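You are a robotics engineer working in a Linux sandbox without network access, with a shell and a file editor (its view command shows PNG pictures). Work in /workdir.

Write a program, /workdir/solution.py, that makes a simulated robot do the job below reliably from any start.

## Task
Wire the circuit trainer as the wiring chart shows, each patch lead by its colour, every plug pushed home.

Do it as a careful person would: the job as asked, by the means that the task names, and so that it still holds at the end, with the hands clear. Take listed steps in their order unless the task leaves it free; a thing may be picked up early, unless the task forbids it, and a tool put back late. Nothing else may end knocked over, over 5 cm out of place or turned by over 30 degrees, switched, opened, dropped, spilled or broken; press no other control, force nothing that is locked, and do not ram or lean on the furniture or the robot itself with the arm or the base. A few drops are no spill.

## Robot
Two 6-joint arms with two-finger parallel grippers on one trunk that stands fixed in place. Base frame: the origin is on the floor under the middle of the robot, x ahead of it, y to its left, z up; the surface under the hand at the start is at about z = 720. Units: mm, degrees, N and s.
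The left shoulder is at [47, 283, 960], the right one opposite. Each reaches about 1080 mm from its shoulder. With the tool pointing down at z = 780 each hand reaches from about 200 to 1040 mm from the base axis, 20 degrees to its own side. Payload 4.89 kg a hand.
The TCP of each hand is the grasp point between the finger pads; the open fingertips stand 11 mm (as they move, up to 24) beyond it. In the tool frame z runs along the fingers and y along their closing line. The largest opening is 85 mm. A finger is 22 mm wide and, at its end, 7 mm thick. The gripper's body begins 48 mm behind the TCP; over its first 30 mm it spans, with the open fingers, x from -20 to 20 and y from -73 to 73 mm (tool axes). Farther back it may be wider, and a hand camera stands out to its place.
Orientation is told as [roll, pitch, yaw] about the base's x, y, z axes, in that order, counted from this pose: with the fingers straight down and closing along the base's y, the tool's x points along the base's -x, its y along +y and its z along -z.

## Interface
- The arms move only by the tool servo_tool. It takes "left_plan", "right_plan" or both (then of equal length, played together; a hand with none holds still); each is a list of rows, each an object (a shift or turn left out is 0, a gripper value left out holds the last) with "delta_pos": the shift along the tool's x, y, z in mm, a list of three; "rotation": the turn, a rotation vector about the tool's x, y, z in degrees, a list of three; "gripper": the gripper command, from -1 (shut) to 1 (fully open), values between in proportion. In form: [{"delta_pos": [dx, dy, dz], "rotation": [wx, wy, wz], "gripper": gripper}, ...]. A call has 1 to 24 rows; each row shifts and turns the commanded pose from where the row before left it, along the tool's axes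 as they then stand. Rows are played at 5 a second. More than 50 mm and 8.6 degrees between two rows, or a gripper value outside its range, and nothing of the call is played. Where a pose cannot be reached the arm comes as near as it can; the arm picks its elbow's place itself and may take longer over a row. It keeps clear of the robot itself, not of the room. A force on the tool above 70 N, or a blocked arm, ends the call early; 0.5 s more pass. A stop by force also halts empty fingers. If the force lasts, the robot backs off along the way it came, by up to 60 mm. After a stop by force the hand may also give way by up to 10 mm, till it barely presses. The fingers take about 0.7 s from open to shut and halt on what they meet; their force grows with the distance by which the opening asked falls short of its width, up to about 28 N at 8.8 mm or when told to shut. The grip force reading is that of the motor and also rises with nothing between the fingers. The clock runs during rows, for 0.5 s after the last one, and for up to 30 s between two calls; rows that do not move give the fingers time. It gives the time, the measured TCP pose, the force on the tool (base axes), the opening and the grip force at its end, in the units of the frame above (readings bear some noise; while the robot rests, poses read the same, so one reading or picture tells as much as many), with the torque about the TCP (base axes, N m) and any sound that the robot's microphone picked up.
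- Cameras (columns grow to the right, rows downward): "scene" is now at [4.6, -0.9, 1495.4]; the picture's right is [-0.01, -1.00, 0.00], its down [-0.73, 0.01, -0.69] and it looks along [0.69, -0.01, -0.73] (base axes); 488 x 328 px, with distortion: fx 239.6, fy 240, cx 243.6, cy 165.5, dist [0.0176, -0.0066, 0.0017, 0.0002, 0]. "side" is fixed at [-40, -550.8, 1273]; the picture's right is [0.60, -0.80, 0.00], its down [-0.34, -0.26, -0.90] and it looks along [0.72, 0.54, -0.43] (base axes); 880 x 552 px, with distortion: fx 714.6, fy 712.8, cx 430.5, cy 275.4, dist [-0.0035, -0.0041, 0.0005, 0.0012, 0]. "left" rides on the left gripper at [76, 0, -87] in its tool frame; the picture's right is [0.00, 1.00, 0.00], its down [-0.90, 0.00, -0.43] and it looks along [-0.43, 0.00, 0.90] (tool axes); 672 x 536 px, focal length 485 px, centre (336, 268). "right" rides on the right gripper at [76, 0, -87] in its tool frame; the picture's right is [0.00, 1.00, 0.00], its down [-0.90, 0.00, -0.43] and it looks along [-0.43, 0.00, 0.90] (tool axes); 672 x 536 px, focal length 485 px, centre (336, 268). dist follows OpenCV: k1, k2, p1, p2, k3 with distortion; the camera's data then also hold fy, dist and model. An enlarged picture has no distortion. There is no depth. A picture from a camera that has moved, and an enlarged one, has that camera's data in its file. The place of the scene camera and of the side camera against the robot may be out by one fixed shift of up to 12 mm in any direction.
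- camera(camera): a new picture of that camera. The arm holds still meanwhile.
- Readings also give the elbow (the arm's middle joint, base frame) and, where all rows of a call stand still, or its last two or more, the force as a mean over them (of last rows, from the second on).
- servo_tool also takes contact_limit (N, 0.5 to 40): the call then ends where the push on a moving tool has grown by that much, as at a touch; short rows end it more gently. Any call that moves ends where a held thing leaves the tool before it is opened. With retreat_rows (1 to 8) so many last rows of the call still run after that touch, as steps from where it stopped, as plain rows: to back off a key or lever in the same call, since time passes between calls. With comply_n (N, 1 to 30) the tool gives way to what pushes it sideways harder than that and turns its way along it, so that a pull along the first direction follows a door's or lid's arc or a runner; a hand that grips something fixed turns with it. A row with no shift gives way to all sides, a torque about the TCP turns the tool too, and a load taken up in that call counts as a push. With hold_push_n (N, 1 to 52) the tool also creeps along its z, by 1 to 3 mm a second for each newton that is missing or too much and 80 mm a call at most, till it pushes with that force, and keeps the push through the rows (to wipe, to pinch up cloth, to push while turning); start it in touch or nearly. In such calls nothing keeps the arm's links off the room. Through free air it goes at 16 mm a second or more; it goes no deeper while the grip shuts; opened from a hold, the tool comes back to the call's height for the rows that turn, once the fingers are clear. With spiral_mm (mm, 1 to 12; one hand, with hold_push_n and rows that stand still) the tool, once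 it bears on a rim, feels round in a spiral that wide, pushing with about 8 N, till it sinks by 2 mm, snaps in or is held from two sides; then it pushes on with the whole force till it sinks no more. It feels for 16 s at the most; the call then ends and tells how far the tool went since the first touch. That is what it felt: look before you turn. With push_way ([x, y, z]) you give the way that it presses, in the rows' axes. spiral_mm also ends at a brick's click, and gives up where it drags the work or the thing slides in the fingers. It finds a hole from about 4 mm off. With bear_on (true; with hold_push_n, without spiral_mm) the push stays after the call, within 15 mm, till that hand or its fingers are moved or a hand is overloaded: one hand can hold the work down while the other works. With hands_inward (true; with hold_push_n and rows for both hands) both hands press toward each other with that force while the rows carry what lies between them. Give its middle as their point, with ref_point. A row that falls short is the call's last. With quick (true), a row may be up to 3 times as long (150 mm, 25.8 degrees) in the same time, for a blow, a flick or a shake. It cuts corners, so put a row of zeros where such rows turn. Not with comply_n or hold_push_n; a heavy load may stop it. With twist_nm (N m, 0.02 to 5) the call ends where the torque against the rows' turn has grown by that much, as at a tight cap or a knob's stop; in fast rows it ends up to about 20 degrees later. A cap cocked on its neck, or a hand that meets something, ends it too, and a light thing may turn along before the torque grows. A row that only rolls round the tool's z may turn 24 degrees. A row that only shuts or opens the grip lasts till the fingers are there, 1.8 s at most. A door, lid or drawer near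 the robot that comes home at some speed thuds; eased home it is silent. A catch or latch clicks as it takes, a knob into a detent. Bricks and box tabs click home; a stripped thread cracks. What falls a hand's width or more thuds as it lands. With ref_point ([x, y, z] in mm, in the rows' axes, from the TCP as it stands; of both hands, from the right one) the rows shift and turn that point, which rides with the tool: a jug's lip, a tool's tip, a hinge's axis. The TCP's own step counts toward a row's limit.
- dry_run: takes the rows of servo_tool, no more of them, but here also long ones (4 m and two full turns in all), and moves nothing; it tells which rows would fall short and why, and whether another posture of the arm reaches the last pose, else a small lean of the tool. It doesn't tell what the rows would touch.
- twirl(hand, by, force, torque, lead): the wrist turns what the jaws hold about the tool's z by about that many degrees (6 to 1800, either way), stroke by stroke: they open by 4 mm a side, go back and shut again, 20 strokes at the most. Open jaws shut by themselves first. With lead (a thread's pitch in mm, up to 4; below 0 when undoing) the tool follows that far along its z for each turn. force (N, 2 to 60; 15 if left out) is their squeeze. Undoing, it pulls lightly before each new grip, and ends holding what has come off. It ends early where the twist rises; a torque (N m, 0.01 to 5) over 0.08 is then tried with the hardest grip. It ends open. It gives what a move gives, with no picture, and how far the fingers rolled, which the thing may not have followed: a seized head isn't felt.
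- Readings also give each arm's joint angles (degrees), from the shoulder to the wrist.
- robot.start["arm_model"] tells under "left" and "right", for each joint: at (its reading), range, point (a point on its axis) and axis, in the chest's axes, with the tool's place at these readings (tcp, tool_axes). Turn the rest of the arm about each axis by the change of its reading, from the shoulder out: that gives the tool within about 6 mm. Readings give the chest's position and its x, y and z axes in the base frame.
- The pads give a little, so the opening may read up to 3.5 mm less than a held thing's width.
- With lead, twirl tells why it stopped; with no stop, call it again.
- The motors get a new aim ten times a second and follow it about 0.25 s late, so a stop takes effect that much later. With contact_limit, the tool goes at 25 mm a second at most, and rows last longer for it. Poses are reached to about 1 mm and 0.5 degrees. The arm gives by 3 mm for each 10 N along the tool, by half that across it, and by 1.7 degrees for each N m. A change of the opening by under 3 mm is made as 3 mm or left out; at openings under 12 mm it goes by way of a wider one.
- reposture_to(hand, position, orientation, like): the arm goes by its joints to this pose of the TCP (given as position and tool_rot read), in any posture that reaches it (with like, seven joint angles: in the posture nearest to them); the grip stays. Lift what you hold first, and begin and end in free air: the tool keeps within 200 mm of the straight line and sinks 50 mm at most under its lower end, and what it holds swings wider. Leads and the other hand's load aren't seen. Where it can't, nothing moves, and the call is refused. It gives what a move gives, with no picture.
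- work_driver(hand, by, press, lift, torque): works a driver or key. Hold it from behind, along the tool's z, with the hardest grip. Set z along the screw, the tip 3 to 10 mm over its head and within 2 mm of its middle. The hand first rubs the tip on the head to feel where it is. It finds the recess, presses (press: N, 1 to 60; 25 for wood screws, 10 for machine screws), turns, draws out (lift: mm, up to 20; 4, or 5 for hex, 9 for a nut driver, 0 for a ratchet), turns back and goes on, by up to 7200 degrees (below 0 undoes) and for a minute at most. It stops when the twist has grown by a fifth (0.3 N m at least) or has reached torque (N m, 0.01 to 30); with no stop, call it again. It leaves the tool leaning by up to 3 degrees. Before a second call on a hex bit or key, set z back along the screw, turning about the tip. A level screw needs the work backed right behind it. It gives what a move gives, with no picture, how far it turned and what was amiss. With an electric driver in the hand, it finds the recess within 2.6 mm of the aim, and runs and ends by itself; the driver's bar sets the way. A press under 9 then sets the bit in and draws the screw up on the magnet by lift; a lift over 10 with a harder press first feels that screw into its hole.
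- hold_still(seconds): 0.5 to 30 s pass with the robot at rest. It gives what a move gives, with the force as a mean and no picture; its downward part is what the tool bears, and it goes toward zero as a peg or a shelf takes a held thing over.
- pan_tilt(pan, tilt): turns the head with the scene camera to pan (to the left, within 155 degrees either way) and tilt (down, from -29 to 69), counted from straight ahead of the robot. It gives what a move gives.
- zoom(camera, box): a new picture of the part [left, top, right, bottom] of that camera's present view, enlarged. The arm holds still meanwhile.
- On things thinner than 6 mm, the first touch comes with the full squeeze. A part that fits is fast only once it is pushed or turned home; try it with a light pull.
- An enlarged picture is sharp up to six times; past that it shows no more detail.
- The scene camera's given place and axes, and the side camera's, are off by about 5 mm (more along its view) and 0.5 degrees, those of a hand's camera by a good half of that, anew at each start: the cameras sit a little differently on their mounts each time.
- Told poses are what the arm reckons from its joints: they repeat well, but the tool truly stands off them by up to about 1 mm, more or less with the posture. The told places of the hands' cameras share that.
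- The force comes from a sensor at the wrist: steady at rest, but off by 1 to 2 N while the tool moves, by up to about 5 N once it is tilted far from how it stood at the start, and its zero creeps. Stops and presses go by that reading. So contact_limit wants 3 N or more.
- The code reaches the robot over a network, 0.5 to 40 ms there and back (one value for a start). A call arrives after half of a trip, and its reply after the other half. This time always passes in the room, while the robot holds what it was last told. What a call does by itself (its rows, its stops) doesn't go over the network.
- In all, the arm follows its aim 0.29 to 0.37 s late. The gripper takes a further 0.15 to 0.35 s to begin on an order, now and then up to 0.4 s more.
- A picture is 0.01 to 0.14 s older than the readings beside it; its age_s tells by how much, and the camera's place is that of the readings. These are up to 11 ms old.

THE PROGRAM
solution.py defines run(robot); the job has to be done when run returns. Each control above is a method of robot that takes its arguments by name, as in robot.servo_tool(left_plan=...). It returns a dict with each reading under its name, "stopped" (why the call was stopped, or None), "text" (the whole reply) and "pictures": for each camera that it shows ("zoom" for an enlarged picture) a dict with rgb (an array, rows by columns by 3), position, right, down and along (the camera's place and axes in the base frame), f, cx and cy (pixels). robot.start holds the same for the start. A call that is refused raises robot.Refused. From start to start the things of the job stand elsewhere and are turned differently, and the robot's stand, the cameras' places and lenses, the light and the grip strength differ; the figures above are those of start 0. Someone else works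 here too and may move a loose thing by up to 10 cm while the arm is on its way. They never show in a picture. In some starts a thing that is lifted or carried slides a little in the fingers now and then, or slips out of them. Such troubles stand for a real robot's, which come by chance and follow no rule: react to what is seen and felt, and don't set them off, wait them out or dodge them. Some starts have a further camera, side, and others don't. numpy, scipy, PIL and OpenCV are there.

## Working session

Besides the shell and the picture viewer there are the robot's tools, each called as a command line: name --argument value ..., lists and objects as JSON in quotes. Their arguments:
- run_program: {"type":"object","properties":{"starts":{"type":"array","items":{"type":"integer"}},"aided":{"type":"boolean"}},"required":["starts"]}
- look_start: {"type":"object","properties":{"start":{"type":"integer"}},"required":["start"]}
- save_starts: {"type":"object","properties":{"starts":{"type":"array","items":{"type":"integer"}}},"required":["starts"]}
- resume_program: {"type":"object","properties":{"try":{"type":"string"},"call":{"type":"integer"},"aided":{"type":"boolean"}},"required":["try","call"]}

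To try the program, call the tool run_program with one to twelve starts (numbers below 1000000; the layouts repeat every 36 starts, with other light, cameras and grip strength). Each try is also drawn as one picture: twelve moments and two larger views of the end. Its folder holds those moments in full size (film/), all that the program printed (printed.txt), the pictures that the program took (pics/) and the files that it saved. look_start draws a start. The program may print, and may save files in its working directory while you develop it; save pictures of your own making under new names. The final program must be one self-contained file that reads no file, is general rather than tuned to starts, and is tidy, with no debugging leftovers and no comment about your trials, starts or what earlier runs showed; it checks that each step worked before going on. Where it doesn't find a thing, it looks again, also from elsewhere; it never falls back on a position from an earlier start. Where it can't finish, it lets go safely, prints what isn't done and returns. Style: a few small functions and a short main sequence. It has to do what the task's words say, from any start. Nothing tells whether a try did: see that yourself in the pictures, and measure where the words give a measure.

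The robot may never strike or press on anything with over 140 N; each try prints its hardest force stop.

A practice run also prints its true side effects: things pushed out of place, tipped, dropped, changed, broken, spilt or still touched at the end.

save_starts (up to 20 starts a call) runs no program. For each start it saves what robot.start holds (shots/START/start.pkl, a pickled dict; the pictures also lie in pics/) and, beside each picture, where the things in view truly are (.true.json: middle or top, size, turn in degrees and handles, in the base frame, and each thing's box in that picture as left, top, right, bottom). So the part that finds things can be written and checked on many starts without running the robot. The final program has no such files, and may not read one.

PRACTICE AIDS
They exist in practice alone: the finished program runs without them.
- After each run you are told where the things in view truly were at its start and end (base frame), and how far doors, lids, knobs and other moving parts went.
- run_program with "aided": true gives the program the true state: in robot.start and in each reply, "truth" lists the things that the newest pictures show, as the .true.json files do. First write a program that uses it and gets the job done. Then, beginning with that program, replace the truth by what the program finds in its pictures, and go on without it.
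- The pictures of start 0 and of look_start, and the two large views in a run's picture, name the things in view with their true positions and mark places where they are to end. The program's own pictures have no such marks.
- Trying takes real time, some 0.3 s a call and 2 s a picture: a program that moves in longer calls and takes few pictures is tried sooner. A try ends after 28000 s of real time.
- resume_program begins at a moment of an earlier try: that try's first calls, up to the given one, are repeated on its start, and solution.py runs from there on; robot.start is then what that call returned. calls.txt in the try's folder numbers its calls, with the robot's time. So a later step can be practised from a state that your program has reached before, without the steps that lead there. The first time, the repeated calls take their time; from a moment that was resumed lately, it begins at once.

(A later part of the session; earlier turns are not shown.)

run_program --starts '[146,147,148,115,116,118,119,120,121,122,123,125]'

```text
start 146: the program ran to its end; ended at 1185 s after 730 calls; force stops 0; side effects: none; picture: runs/046_start146/film.png
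truly, at the start (base frame, mm): red patch lead middle [485.0, 279.0, 735.0]; red patch plug middle [573.0, 357.0, 726.0], turned 54.0 degrees; red patch plug middle [573.0, 240.0, 757.0], turned -90.0 degrees; black patch lead middle [546.0, 189.0, 752.0]; black patch plug middle [649.0, 206.0, 726.0], turned 46.0 degrees; black patch plug middle [618.0, 154.0, 735.0], turned 12.0 degrees; yellow patch lead middle [499.0, -246.0, 736.0]; yellow patch plug middle [609.0, -245.0, 735.0], turned -56.0 degrees; yellow patch plug middle [573.0, -290.0, 757.0], turned -90.0 degrees; blue patch lead middle [531.0, -412.0, 733.0]; blue patch plug middle [573.0, -340.0, 757.0], turned -90.0 degrees; blue patch plug middle [597.0, -471.0, 726.0], turned 18.0 degrees; circuit trainer middle [518.0, -50.0, 778.0], turned -90.0 degrees; wiring chart middle [757.0, -60.0, 853.0], turned -90.0 degrees; trainer kit board middle [463.0, -50.0, 733.0], turned -90.0 degrees
truly, at the end (base frame, mm): red patch lead middle [555.0, 106.0, 770.0]; red patch plug middle [500.0, 5.0, 783.0], turned 119.0 degrees; red patch plug middle [500.0, 75.0, 783.0], turned -158.0 degrees; black patch lead middle [435.0, -94.0, 764.0]; black patch plug middle [500.0, -110.0, 783.0], turned 48.0 degrees; black patch plug middle [456.0, 5.0, 783.0], turned -99.0 degrees; yellow patch lead middle [434.0, -179.0, 769.0]; yellow patch plug middle [501.0, -175.0, 783.0], turned -148.0 degrees; yellow patch plug middle [457.0, -110.0, 783.0], turned -89.0 degrees; blue patch lead middle [452.0, -68.0, 783.0]; blue patch plug middle [456.0, 75.0, 783.0], turned -110.0 degrees; blue patch plug middle [456.0, -175.0, 783.0], turned -101.0 degrees

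start 147: the program ran to its end; ended at 1236 s after 696 calls; force stops 0; side effects: none; picture: runs/046_start147/film.png
truly, at the start (base frame, mm): red patch lead middle [640.0, 424.0, 739.0]; red patch plug middle [749.0, 461.0, 735.0], turned 0.0 degrees; red patch plug middle [723.0, 390.0, 757.0], turned -90.0 degrees; black patch lead middle [749.0, 348.0, 743.0]; black patch plug middle [816.0, 376.0, 728.0], turned 138.0 degrees; black patch plug middle [756.0, 363.0, 735.0], turned 31.0 degrees; yellow patch lead middle [624.0, -118.0, 737.0]; yellow patch plug middle [723.0, -95.0, 757.0], turned -90.0 degrees; yellow patch plug middle [723.0, -140.0, 757.0], turned -90.0 degrees; blue patch lead middle [641.0, -231.0, 737.0]; blue patch plug middle [723.0, -190.0, 757.0], turned -90.0 degrees; blue patch plug middle [690.0, -286.0, 729.0], turned -77.0 degrees; circuit trainer middle [668.0, 100.0, 778.0], turned -90.0 degrees; trainer kit board middle [613.0, 100.0, 733.0], turned -90.0 degrees
truly, at the end (base frame, mm): red patch lead middle [694.0, 264.0, 769.0]; red patch plug middle [650.0, 155.0, 783.0], turned 107.0 degrees; red patch plug middle [650.0, 225.0, 783.0], turned -155.0 degrees; black patch lead middle [642.0, 125.0, 788.0]; black patch plug middle [606.0, 155.0, 783.0], turned -81.0 degrees; black patch plug middle [650.0, 40.0, 783.0], turned -143.0 degrees; yellow patch lead middle [554.0, -23.0, 769.0]; yellow patch plug middle [650.0, -25.0, 783.0], turned -147.0 degrees; yellow patch plug middle [606.0, 40.0, 783.0], turned -84.0 degrees; blue patch lead middle [602.0, 86.0, 787.0]; blue patch plug middle [606.0, 225.0, 783.0], turned -111.0 degrees; blue patch plug middle [607.0, -25.0, 783.0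], turned -116.0 degrees

start 148: the program ran to its end; ended at 1623 s after 973 calls; force stops 0; side effects: none; picture: runs/046_start148/film.png
truly, at the start (base frame, mm): red patch lead middle [625.0, 262.0, 737.0]; red patch plug middle [723.0, 285.0, 757.0], turned -90.0 degrees; red patch plug middle [723.0, 240.0, 757.0], turned -90.0 degrees; black patch lead middle [760.0, 172.0, 757.0]; black patch plug middle [789.0, 174.0, 728.0], turned 24.0 degrees; black patch plug middle [808.0, 124.0, 726.0], turned 43.0 degrees; yellow patch lead middle [668.0, -274.0, 741.0]; yellow patch plug middle [723.0, -245.0, 757.0], turned -90.0 degrees; yellow patch plug middle [769.0, -263.0, 735.0], turned -66.0 degrees; blue patch lead middle [697.0, -362.0, 740.0]; blue patch plug middle [758.0, -323.0, 735.0], turned -10.0 degrees; blue patch plug middle [712.0, -462.0, 726.0], turned 15.0 degrees; circuit trainer middle [668.0, -50.0, 778.0], turned -90.0 degrees; trainer kit board middle [613.0, -50.0, 733.0], turned -90.0 degrees
truly, at the end (base frame, mm): red patch lead middle [575.0, 56.0, 773.0]; red patch plug middle [650.0, 75.0, 783.0], turned -140.0 degrees; red patch plug middle [650.0, 5.0, 783.0], turned -64.0 degrees; black patch lead middle [631.0, -32.0, 789.0]; black patch plug middle [606.0, 6.0, 783.0], turned -150.0 degrees; black patch plug middle [650.0, -110.0, 783.0], turned -123.0 degrees; yellow patch lead middle [648.0, -204.0, 767.0]; yellow patch plug middle [650.0, -175.0, 783.0], turned -20.0 degrees; yellow patch plug middle [606.0, -110.0, 783.0], turned -69.0 degrees; blue patch lead middle [587.0, -47.0, 789.0]; blue patch plug middle [606.0, 75.0, 783.0], turned -18.0 degrees; blue patch plug middle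 [606.0, -175.0, 783.0], turned -66.0 degrees

start 115: the program ran to its end; ended at 1352 s after 799 calls; force stops 0; side effects: none; picture: runs/046_start115/film.png
truly, at the start (base frame, mm): red patch lead middle [634.0, 398.0, 734.0]; red patch plug middle [737.0, 437.0, 726.0], turned 52.0 degrees; red patch plug middle [720.0, 342.0, 757.0], turned -91.0 degrees; black patch lead middle [699.0, 307.0, 748.0]; black patch plug middle [753.0, 281.0, 735.0], turned -19.0 degrees; black patch plug middle [718.0, 247.0, 757.0], turned -91.0 degrees; yellow patch lead middle [660.0, -216.0, 746.0]; yellow patch plug middle [711.0, -143.0, 757.0], turned -91.0 degrees; yellow patch plug middle [751.0, -216.0, 735.0], turned 78.0 degrees; blue patch lead middle [779.0, -398.0, 726.0]; blue patch plug middle [729.0, -314.0, 735.0], turned 71.0 degrees; blue patch plug middle [763.0, -352.0, 726.0], turned -153.0 degrees; wiring chart middle [926.0, -31.0, 853.0], turned -98.0 degrees; circuit trainer middle [660.0, 53.0, 778.0], turned -91.0 degrees; trainer kit board middle [605.0, 54.0, 733.0], turned -91.0 degrees
truly, at the end (base frame, mm): red patch lead middle [575.0, 171.0, 780.0]; red patch plug middle [644.0, 179.0, 783.0], turned -157.0 degrees; red patch plug middle [643.0, 109.0, 783.0], turned -68.0 degrees; black patch lead middle [596.0, 114.0, 773.0]; black patch plug middle [641.0, -6.0, 783.0], turned 144.0 degrees; black patch plug middle [599.0, 110.0, 783.0], turned -86.0 degrees; yellow patch lead middle [609.0, -33.0, 798.0]; yellow patch plug middle [640.0, -71.0, 783.0], turned -38.0 degrees; yellow patch plug middle [597.0, -5.0, 783.0], turned -106.0 degrees; blue patch lead middle [552.0, 63.0, 774.0]; blue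 patch plug middle [600.0, 180.0, 783.0], turned -65.0 degrees; blue patch plug middle [596.0, -70.0, 783.0], turned -125.0 degrees

start 116: the program ran to its end; ended at 1470 s after 861 calls; force stops 1, the hardest at 79 N; side effects: none; picture: runs/046_start116/film.png
truly, at the start (base frame, mm): red patch lead middle [681.0, 483.0, 726.0]; red patch plug middle [699.0, 413.0, 726.0], turned -50.0 degrees; red patch plug middle [720.0, 386.0, 733.0], turned 109.0 degrees; black patch lead middle [726.0, 265.0, 756.0]; black patch plug middle [783.0, 237.0, 726.0], turned 16.0 degrees; black patch plug middle [750.0, 228.0, 735.0], turned 28.0 degrees; yellow patch lead middle [692.0, -182.0, 757.0]; yellow patch plug middle [749.0, -211.0, 735.0], turned 0.0 degrees; yellow patch plug middle [720.0, -233.0, 757.0], turned -90.0 degrees; blue patch lead middle [689.0, -291.0, 744.0]; blue patch plug middle [750.0, -297.0, 735.0], turned 2.0 degrees; blue patch plug middle [700.0, -384.0, 729.0], turned -62.0 degrees; circuit trainer middle [663.0, 7.0, 778.0], turned -90.0 degrees; trainer kit board middle [608.0, 6.0, 733.0], turned -90.0 degrees; wiring chart middle [910.0, 63.0, 853.0], turned -90.0 degrees
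truly, at the end (base frame, mm): red patch lead middle [583.0, 166.0, 771.0]; red patch plug middle [645.0, 132.0, 783.0], turned -155.0 degrees; red patch plug middle [645.0, 61.0, 783.0], turned -111.0 degrees; black patch lead middle [610.0, -23.0, 784.0]; black patch plug middle [646.0, -53.0, 783.0], turned -139.0 degrees; black patch plug middle [601.0, 61.0, 783.0], turned -81.0 degrees; yellow patch lead middle [578.0, -108.0, 774.0]; yellow patch plug middle [602.0, -54.0, 783.0], turned 79.0 degrees; yellow patch plug middle [647.0, -118.0, 783.0], turned -28.0 degrees; blue patch lead middle [544.0, -5.0, 762.0]; blue patch plug middle [601.0, 131.0, 783.0], turned -84.0 degrees; blue patch plug middle [603.0, -119.0, 783.0], turned -64.0 degrees

start 118: the program ran to its end; ended at 1558 s after 935 calls; force stops 0; side effects: none; picture: runs/046_start118/film.png
truly, at the start (base frame, mm): red patch lead middle [629.0, 447.0, 731.0]; red patch plug middle [689.0, 432.0, 735.0], turned 28.0 degrees; red patch plug middle [669.0, 356.0, 757.0], turned -90.0 degrees; black patch lead middle [712.0, 250.0, 736.0]; black patch plug middle [759.0, 262.0, 726.0], turned 28.0 degrees; black patch plug middle [765.0, 173.0, 728.0], turned 5.0 degrees; yellow patch lead middle [652.0, -201.0, 750.0]; yellow patch plug middle [672.0, -129.0, 757.0], turned -90.0 degrees; yellow patch plug middle [714.0, -198.0, 735.0], turned 100.0 degrees; blue patch lead middle [598.0, -287.0, 736.0]; blue patch plug middle [672.0, -224.0, 757.0], turned -90.0 degrees; blue patch plug middle [705.0, -331.0, 726.0], turned -54.0 degrees; circuit trainer middle [616.0, 65.0, 778.0], turned -90.0 degrees; trainer kit board middle [561.0, 65.0, 733.0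], turned -90.0 degrees
truly, at the end (base frame, mm): red patch lead middle [644.0, 226.0, 768.0]; red patch plug middle [598.0, 121.0, 783.0], turned 166.0 degrees; red patch plug middle [597.0, 191.0, 783.0], turned -151.0 degrees; black patch lead middle [603.0, 127.0, 780.0]; black patch plug middle [598.0, 6.0, 783.0], turned -154.0 degrees; black patch plug middle [554.0, 121.0, 783.0], turned -100.0 degrees; yellow patch lead middle [564.0, -25.0, 787.0]; yellow patch plug middle [599.0, -59.0, 783.0], turned -47.0 degrees; yellow patch plug middle [554.0, 6.0, 783.0], turned -74.0 degrees; blue patch lead middle [543.0, 36.0, 791.0]; blue patch plug middle [555.0, -59.0, 783.0], turned -107.0 degrees; blue patch plug middle [553.0, 190.0, 783.0], turned -84.0 degrees

start 119: the program ran to its end; ended at 1317 s after 831 calls; force stops 0; side effects: none; picture: runs/046_start119/film.png
truly, at the start (base frame, mm): red patch lead middle [759.0, 337.0, 728.0]; red patch plug middle [678.0, 318.0, 726.0], turned -117.0 degrees; red patch plug middle [709.0, 241.0, 735.0], turned -18.0 degrees; black patch lead middle [739.0, 83.0, 752.0]; black patch plug middle [727.0, 179.0, 736.0], turned -67.0 degrees; black patch plug middle [732.0, 141.0, 735.0], turned -36.0 degrees; yellow patch lead middle [577.0, -284.0, 737.0]; yellow patch plug middle [675.0, -262.0, 757.0], turned -90.0 degrees; yellow patch plug middle [675.0, -307.0, 757.0], turned -90.0 degrees; blue patch lead middle [595.0, -411.0, 732.0]; blue patch plug middle [675.0, -357.0, 757.0], turned -90.0 degrees; blue patch plug middle [708.0, -466.0, 726.0], turned -26.0 degrees; circuit trainer middle [621.0, -67.0, 778.0], turned -90.0 degrees; trainer kit board middle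 [566.0, -66.0, 733.0], turned -90.0 degrees
truly, at the end (base frame, mm): red patch lead middle [547.0, 90.0, 782.0]; red patch plug middle [604.0, 58.0, 783.0], turned -162.0 degrees; red patch plug middle [604.0, -12.0, 783.0], turned -95.0 degrees; black patch lead middle [596.0, -70.0, 778.0]; black patch plug middle [560.0, -12.0, 783.0], turned -126.0 degrees; black patch plug middle [603.0, -127.0, 783.0], turned -106.0 degrees; yellow patch lead middle [512.0, -151.0, 771.0]; yellow patch plug middle [603.0, -192.0, 783.0], turned -157.0 degrees; yellow patch plug middle [559.0, -126.0, 783.0], turned -90.0 degrees; blue patch lead middle [492.0, -73.0, 774.0]; blue patch plug middle [559.0, -191.0, 783.0], turned -88.0 degrees; blue patch plug middle [560.0, 59.0, 783.0], turned -94.0 degrees

start 120: the program ran to its end; ended at 1189 s after 698 calls; force stops 0; side effects: none; picture: runs/046_start120/film.png
truly, at the start (base frame, mm): red patch lead middle [684.0, 448.0, 731.0]; red patch plug middle [745.0, 430.0, 735.0], turned 32.0 degrees; red patch plug middle [726.0, 356.0, 757.0], turned -91.0 degrees; black patch lead middle [746.0, 283.0, 746.0]; black patch plug middle [778.0, 282.0, 736.0], turned -4.0 degrees; black patch plug middle [800.0, 249.0, 729.0], turned 41.0 degrees; yellow patch lead middle [704.0, -138.0, 744.0]; yellow patch plug middle [755.0, -152.0, 735.0], turned -46.0 degrees; yellow patch plug middle [716.0, -174.0, 757.0], turned -91.0 degrees; blue patch lead middle [670.0, -283.0, 742.0]; blue patch plug middle [715.0, -224.0, 757.0], turned -91.0 degrees; blue patch plug middle [733.0, -309.0, 734.0], turned -63.0 degrees; circuit trainer middle [665.0, 67.0, 778.0], turned -91.0 degrees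; trainer kit board middle [610.0, 68.0, 733.0], turned -91.0 degrees
truly, at the end (base frame, mm): red patch lead middle [707.0, 211.0, 769.0]; red patch plug middle [649.0, 123.0, 783.0], turned 80.0 degrees; red patch plug middle [650.0, 193.0, 783.0], turned -154.0 degrees; black patch lead middle [560.0, 26.0, 778.0]; black patch plug middle [647.0, 8.0, 783.0], turned -35.0 degrees; black patch plug middle [605.0, 124.0, 783.0], turned -74.0 degrees; yellow patch lead middle [616.0, -60.0, 779.0]; yellow patch plug middle [603.0, 9.0, 783.0], turned -80.0 degrees; yellow patch plug middle [645.0, -57.0, 783.0], turned -26.0 degrees; blue patch lead middle [600.0, 50.0, 783.0]; blue patch plug middle [606.0, 194.0, 783.0], turned -102.0 degrees; blue patch plug middle [601.0, -57.0, 783.0], turned -118.0 degrees

start 121: the program ran to its end; ended at 1582 s after 972 calls; force stops 0; side effects: none; picture: runs/046_start121/film.png
truly, at the start (base frame, mm): red patch lead middle [703.0, 289.0, 739.0]; red patch plug middle [738.0, 333.0, 726.0], turned 81.0 degrees; red patch plug middle [809.0, 251.0, 726.0], turned -18.0 degrees; black patch lead middle [764.0, 193.0, 754.0]; black patch plug middle [829.0, 196.0, 726.0], turned 89.0 degrees; black patch plug middle [757.0, 163.0, 736.0], turned -177.0 degrees; yellow patch lead middle [771.0, -337.0, 751.0]; yellow patch plug middle [769.0, -239.0, 735.0], turned -114.0 degrees; yellow patch plug middle [751.0, -310.0, 735.0], turned 11.0 degrees; blue patch lead middle [683.0, -440.0, 731.0]; blue patch plug middle [721.0, -337.0, 757.0], turned -91.0 degrees; blue patch plug middle [752.0, -451.0, 726.0], turned 123.0 degrees; circuit trainer middle [672.0, -46.0, 778.0],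 turned -91.0 degrees; trainer kit board middle [617.0, -44.0, 733.0], turned -91.0 degrees
truly, at the end (base frame, mm): red patch lead middle [685.0, 110.0, 779.0]; red patch plug middle [656.0, 10.0, 783.0], turned 86.0 degrees; red patch plug middle [658.0, 80.0, 783.0], turned -153.0 degrees; black patch lead middle [635.0, -64.0, 790.0]; black patch plug middle [653.0, -105.0, 783.0], turned -175.0 degrees; black patch plug middle [612.0, 11.0, 783.0], turned -115.0 degrees; yellow patch lead middle [643.0, -146.0, 794.0]; yellow patch plug middle [609.0, -104.0, 783.0], turned -103.0 degrees; yellow patch plug middle [652.0, -170.0, 783.0], turned -68.0 degrees; blue patch lead middle [591.0, -51.0, 790.0]; blue patch plug middle [614.0, 81.0, 783.0], turned -111.0 degrees; blue patch plug middle [608.0, -169.0, 783.0], turned -74.0 degrees

start 122: the program ran to its end; ended at 1538 s after 911 calls; force stops 0; side effects: none; picture: runs/046_start122/film.png
truly, at the start (base frame, mm): red patch lead middle [705.0, 316.0, 747.0]; red patch plug middle [727.0, 409.0, 726.0], turned 16.0 degrees; red patch plug middle [753.0, 288.0, 735.0], turned -3.0 degrees; black patch lead middle [730.0, 266.0, 752.0]; black patch plug middle [759.0, 244.0, 735.0], turned -19.0 degrees; black patch plug middle [785.0, 189.0, 733.0], turned 26.0 degrees; yellow patch lead middle [653.0, -208.0, 741.0]; yellow patch plug middle [766.0, -215.0, 735.0], turned -6.0 degrees; yellow patch plug middle [723.0, -240.0, 757.0], turned -90.0 degrees; blue patch lead middle [655.0, -312.0, 753.0]; blue patch plug middle [697.0, -266.0, 735.0], turned -9.0 degrees; blue patch plug middle [770.0, -311.0, 735.0], turned -58.0 degrees; circuit trainer middle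 [668.0, 0.0, 778.0], turned -90.0 degrees; trainer kit board middle [613.0, 0.0, 733.0], turned -90.0 degrees; wiring chart middle [933.0, 41.0, 853.0], turned -86.0 degrees
truly, at the end (base frame, mm): red patch lead middle [690.0, 98.0, 787.0]; red patch plug middle [650.0, 125.0, 783.0], turned 172.0 degrees; red patch plug middle [651.0, 55.0, 783.0], turned -26.0 degrees; black patch lead middle [620.0, 48.0, 791.0]; yellow patch lead middle [612.0, -119.0, 777.0]; yellow patch plug middle [650.0, -125.0, 783.0], turned 175.0 degrees; yellow patch plug middle [606.0, -60.0, 783.0], turned -93.0 degrees; blue patch lead middle [571.0, 5.0, 794.0]; blue patch plug middle [606.0, 125.0, 783.0], turned -89.0 degrees; blue patch plug middle [606.0, -125.0, 783.0], turned -81.0 degrees

start 123: the program ran to its end; ended at 1290 s after 787 calls; force stops 0; side effects: none; picture: runs/046_start123/film.png
truly, at the start (base frame, mm): red patch lead middle [627.0, 303.0, 732.0]; red patch plug middle [712.0, 333.0, 726.0], turned -60.0 degrees; red patch plug middle [723.0, 240.0, 757.0], turned -90.0 degrees; black patch lead middle [740.0, 155.0, 741.0]; black patch plug middle [723.0, 190.0, 757.0], turned -90.0 degrees; black patch plug middle [823.0, 146.0, 726.0], turned 21.0 degrees; yellow patch lead middle [624.0, -267.0, 737.0]; yellow patch plug middle [723.0, -245.0, 757.0], turned -90.0 degrees; yellow patch plug middle [723.0, -290.0, 757.0], turned -90.0 degrees; blue patch lead middle [700.0, -335.0, 749.0]; blue patch plug middle [754.0, -337.0, 735.0], turned -7.0 degrees; blue patch plug middle [724.0, -435.0, 729.0], turned -101.0 degrees; circuit trainer middle [668.0, -50.0, 778.0], turned -90.0 degrees; trainer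 kit board middle [613.0, -50.0, 733.0], turned -90.0 degrees; wiring chart middle [959.0, 71.0, 853.0], turned -90.0 degrees
truly, at the end (base frame, mm): red patch lead middle [659.0, 89.0, 793.0]; red patch plug middle [650.0, 5.0, 783.0], turned -113.0 degrees; red patch plug middle [650.0, 75.0, 783.0], turned -147.0 degrees; black patch lead middle [567.0, -69.0, 774.0]; black patch plug middle [606.0, 5.0, 783.0], turned -95.0 degrees; black patch plug middle [651.0, -110.0, 783.0], turned -151.0 degrees; yellow patch lead middle [559.0, -178.0, 772.0]; yellow patch plug middle [650.0, -175.0, 783.0], turned -154.0 degrees; yellow patch plug middle [606.0, -110.0, 783.0], turned -76.0 degrees; blue patch lead middle [589.0, -34.0, 781.0]; blue patch plug middle [606.0, 75.0, 783.0], turned -94.0 degrees; blue patch plug middle [606.0, -175.0, 783.0], turned -104.0 degrees

start 125: the program ran to its end; ended at 1523 s after 919 calls; force stops 1, the hardest at 70 N; side effects: none; picture: runs/046_start125/film.png
truly, at the start (base frame, mm): red patch lead middle [683.0, 375.0, 735.0]; red patch plug middle [764.0, 446.0, 726.0], turned 74.0 degrees; red patch plug middle [773.0, 340.0, 757.0], turned -90.0 degrees; black patch lead middle [780.0, 328.0, 752.0]; black patch plug middle [863.0, 304.0, 726.0], turned -68.0 degrees; black patch plug middle [836.0, 257.0, 733.0], turned 23.0 degrees; yellow patch lead middle [707.0, -197.0, 742.0]; yellow patch plug middle [773.0, -145.0, 757.0], turned -92.0 degrees; yellow patch plug middle [806.0, -165.0, 738.0], turned -21.0 degrees; blue patch lead middle [748.0, -211.0, 739.0]; blue patch plug middle [803.0, -212.0, 735.0], turned 1.0 degrees; blue patch plug middle [757.0, -328.0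, 729.0], turned -143.0 degrees; circuit trainer middle [718.0, 50.0, 778.0], turned -90.0 degrees; trainer kit board middle [663.0, 50.0, 733.0], turned -90.0 degrees
truly, at the end (base frame, mm): red patch lead middle [637.0, 185.0, 801.0]; red patch plug middle [700.0, 105.0, 783.0], turned -100.0 degrees; red patch plug middle [701.0, 175.0, 783.0], turned -153.0 degrees; black patch lead middle [698.0, 103.0, 786.0]; black patch plug middle [657.0, 105.0, 783.0], turned -56.0 degrees; black patch plug middle [701.0, -10.0, 783.0], turned -149.0 degrees; yellow patch lead middle [598.0, -56.0, 759.0]; yellow patch plug middle [657.0, -10.0, 783.0], turned -99.0 degrees; yellow patch plug middle [701.0, -75.0, 783.0], turned -162.0 degrees; blue patch lead middle [666.0, 37.0, 788.0]; blue patch plug middle [657.0, 175.0, 783.0], turned 142.0 degrees; blue patch plug middle [657.0, -75.0, 783.0], turned -141.0 degrees
```

```bash
cd /workdir && ls && ls src dev && wc -l src/*.py && cat dev/sum.sh && dev/sum.sh 046 | head -100
```

```text
__pycache__
dev
pics
runs
shots
solution.py
src
start0
dev:
a.png
ba.py
dbg.py
e1.py
ed.py
ev_plug.py
exp.py
exp1.py
geo.py
geo2.py
kin.py
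lg.sh
lib0.py
lib1.py
load.py
mk.sh
mont.py
run_data.py
showlog.py
side0.png
side1.png
side2.png
src_v1
src_v2
src_v3
src_v4
src_v5
src_v6
src_v7
src_v8
stat.py
sum.sh
t1.py
t_chart.py
t_end.py
t_ev.py
t_g.py
t_hull.py
t_kit.py
t_look.py
t_p.py
t_plan.py
t_q.py
t_r.py
t_room.py
t_s.py
t_v.py
t_x.py
x1.py

src:
a_base.py
b_hand.py
c_view.py
d_plug.py
e_plan.py
f_work.py
g_job.py
  309 src/a_base.py
  170 src/b_hand.py
  171 src/c_view.py
  305 src/d_plug.py
  207 src/e_plan.py
  193 src/f_work.py
  322 src/g_job.py
 1677 total
#!/bin/bash
for d in /workdir/runs/$1_*; do f=$d/dbg.txt; echo "${d##*start}: $(grep -c Trying $f) retries; $(grep -o 'All leads.*\|Not done.*' $f) $(grep -c thud $f) thuds, $(grep -c 'left the tool; the' $f) slips, $(grep -c UNHOOK $f) unhooks, $(grep -c HELD $f) held, $(grep -c 'laid at' $f) laid; $(grep PANEL $f | tail -1 | grep -o 'slid.*'); pecks $(grep 'set in' $f | awk '{printf "%s ", $7}')"; done
cat /workdir/runs/$1_*/dbg.txt | grep Trying | cut -d: -f2 | cut -c1-70 | sort | uniq -c
115: 0 retries; All leads are wired. 0 thuds, 0 slips, 0 unhooks, 0 held, 3 laid; ; pecks 1 4 1 1 2 1 1 3 
116: 1 retries; All leads are wired. 0 thuds, 0 slips, 0 unhooks, 1 held, 4 laid; ; pecks 1 1 1 1 4 1 1 1 1 
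118: 2 retries; All leads are wired. 0 thuds, 0 slips, 0 unhooks, 0 held, 4 laid; ; pecks 1 2 3 1 1 1 1 1 
119: 0 retries; All leads are wired. 0 thuds, 0 slips, 0 unhooks, 0 held, 5 laid; ; pecks 5 2 1 1 3 2 1 1 
120: 0 retries; All leads are wired. 1 thuds, 0 slips, 0 unhooks, 0 held, 2 laid; ; pecks 1 1 1 1 1 1 1 1 
121: 2 retries; All leads are wired. 0 thuds, 0 slips, 0 unhooks, 0 held, 5 laid; ; pecks 1 1 1 2 1 1 1 1 
122: 0 retries; All leads are wired. 0 thuds, 0 slips, 0 unhooks, 0 held, 5 laid; ; pecks 1 1 14 5 1 4 1 1 
123: 1 retries; All leads are wired. 0 thuds, 2 slips, 0 unhooks, 0 held, 3 laid; ; pecks 1 1 3 1 1 1 1 1 
125: 1 retries; All leads are wired. 0 thuds, 0 slips, 0 unhooks, 0 held, 5 laid; ; pecks 3 1 1 2 1 6 2 1 
146: 1 retries; All leads are wired. 0 thuds, 0 slips, 0 unhooks, 0 held, 2 laid; ; pecks 2 1 1 6 1 1 1 1 
147: 0 retries; All leads are wired. 0 thuds, 0 slips, 0 unhooks, 0 held, 1 laid; ; pecks 1 1 1 2 1 1 1 1 
148: 1 retries; All leads are wired. 1 thuds, 0 slips, 0 unhooks, 0 held, 7 laid; ; pecks 1 1 1 1 1 6 1 2 
      2  the fingers did not close on the plug
      1  the fingers met something on their way to the plug
      1  the left hand was stopped in row 4 (left hand)
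      1  the pin did not find socket N
      1  the plug did not go home in socket 13
      1  the right hand did not arrive (stopped in row 1 (right hand)
      1  the right hand did not arrive (stopped in row 2 (right hand)
      1  there is no clear way for the left hand
```

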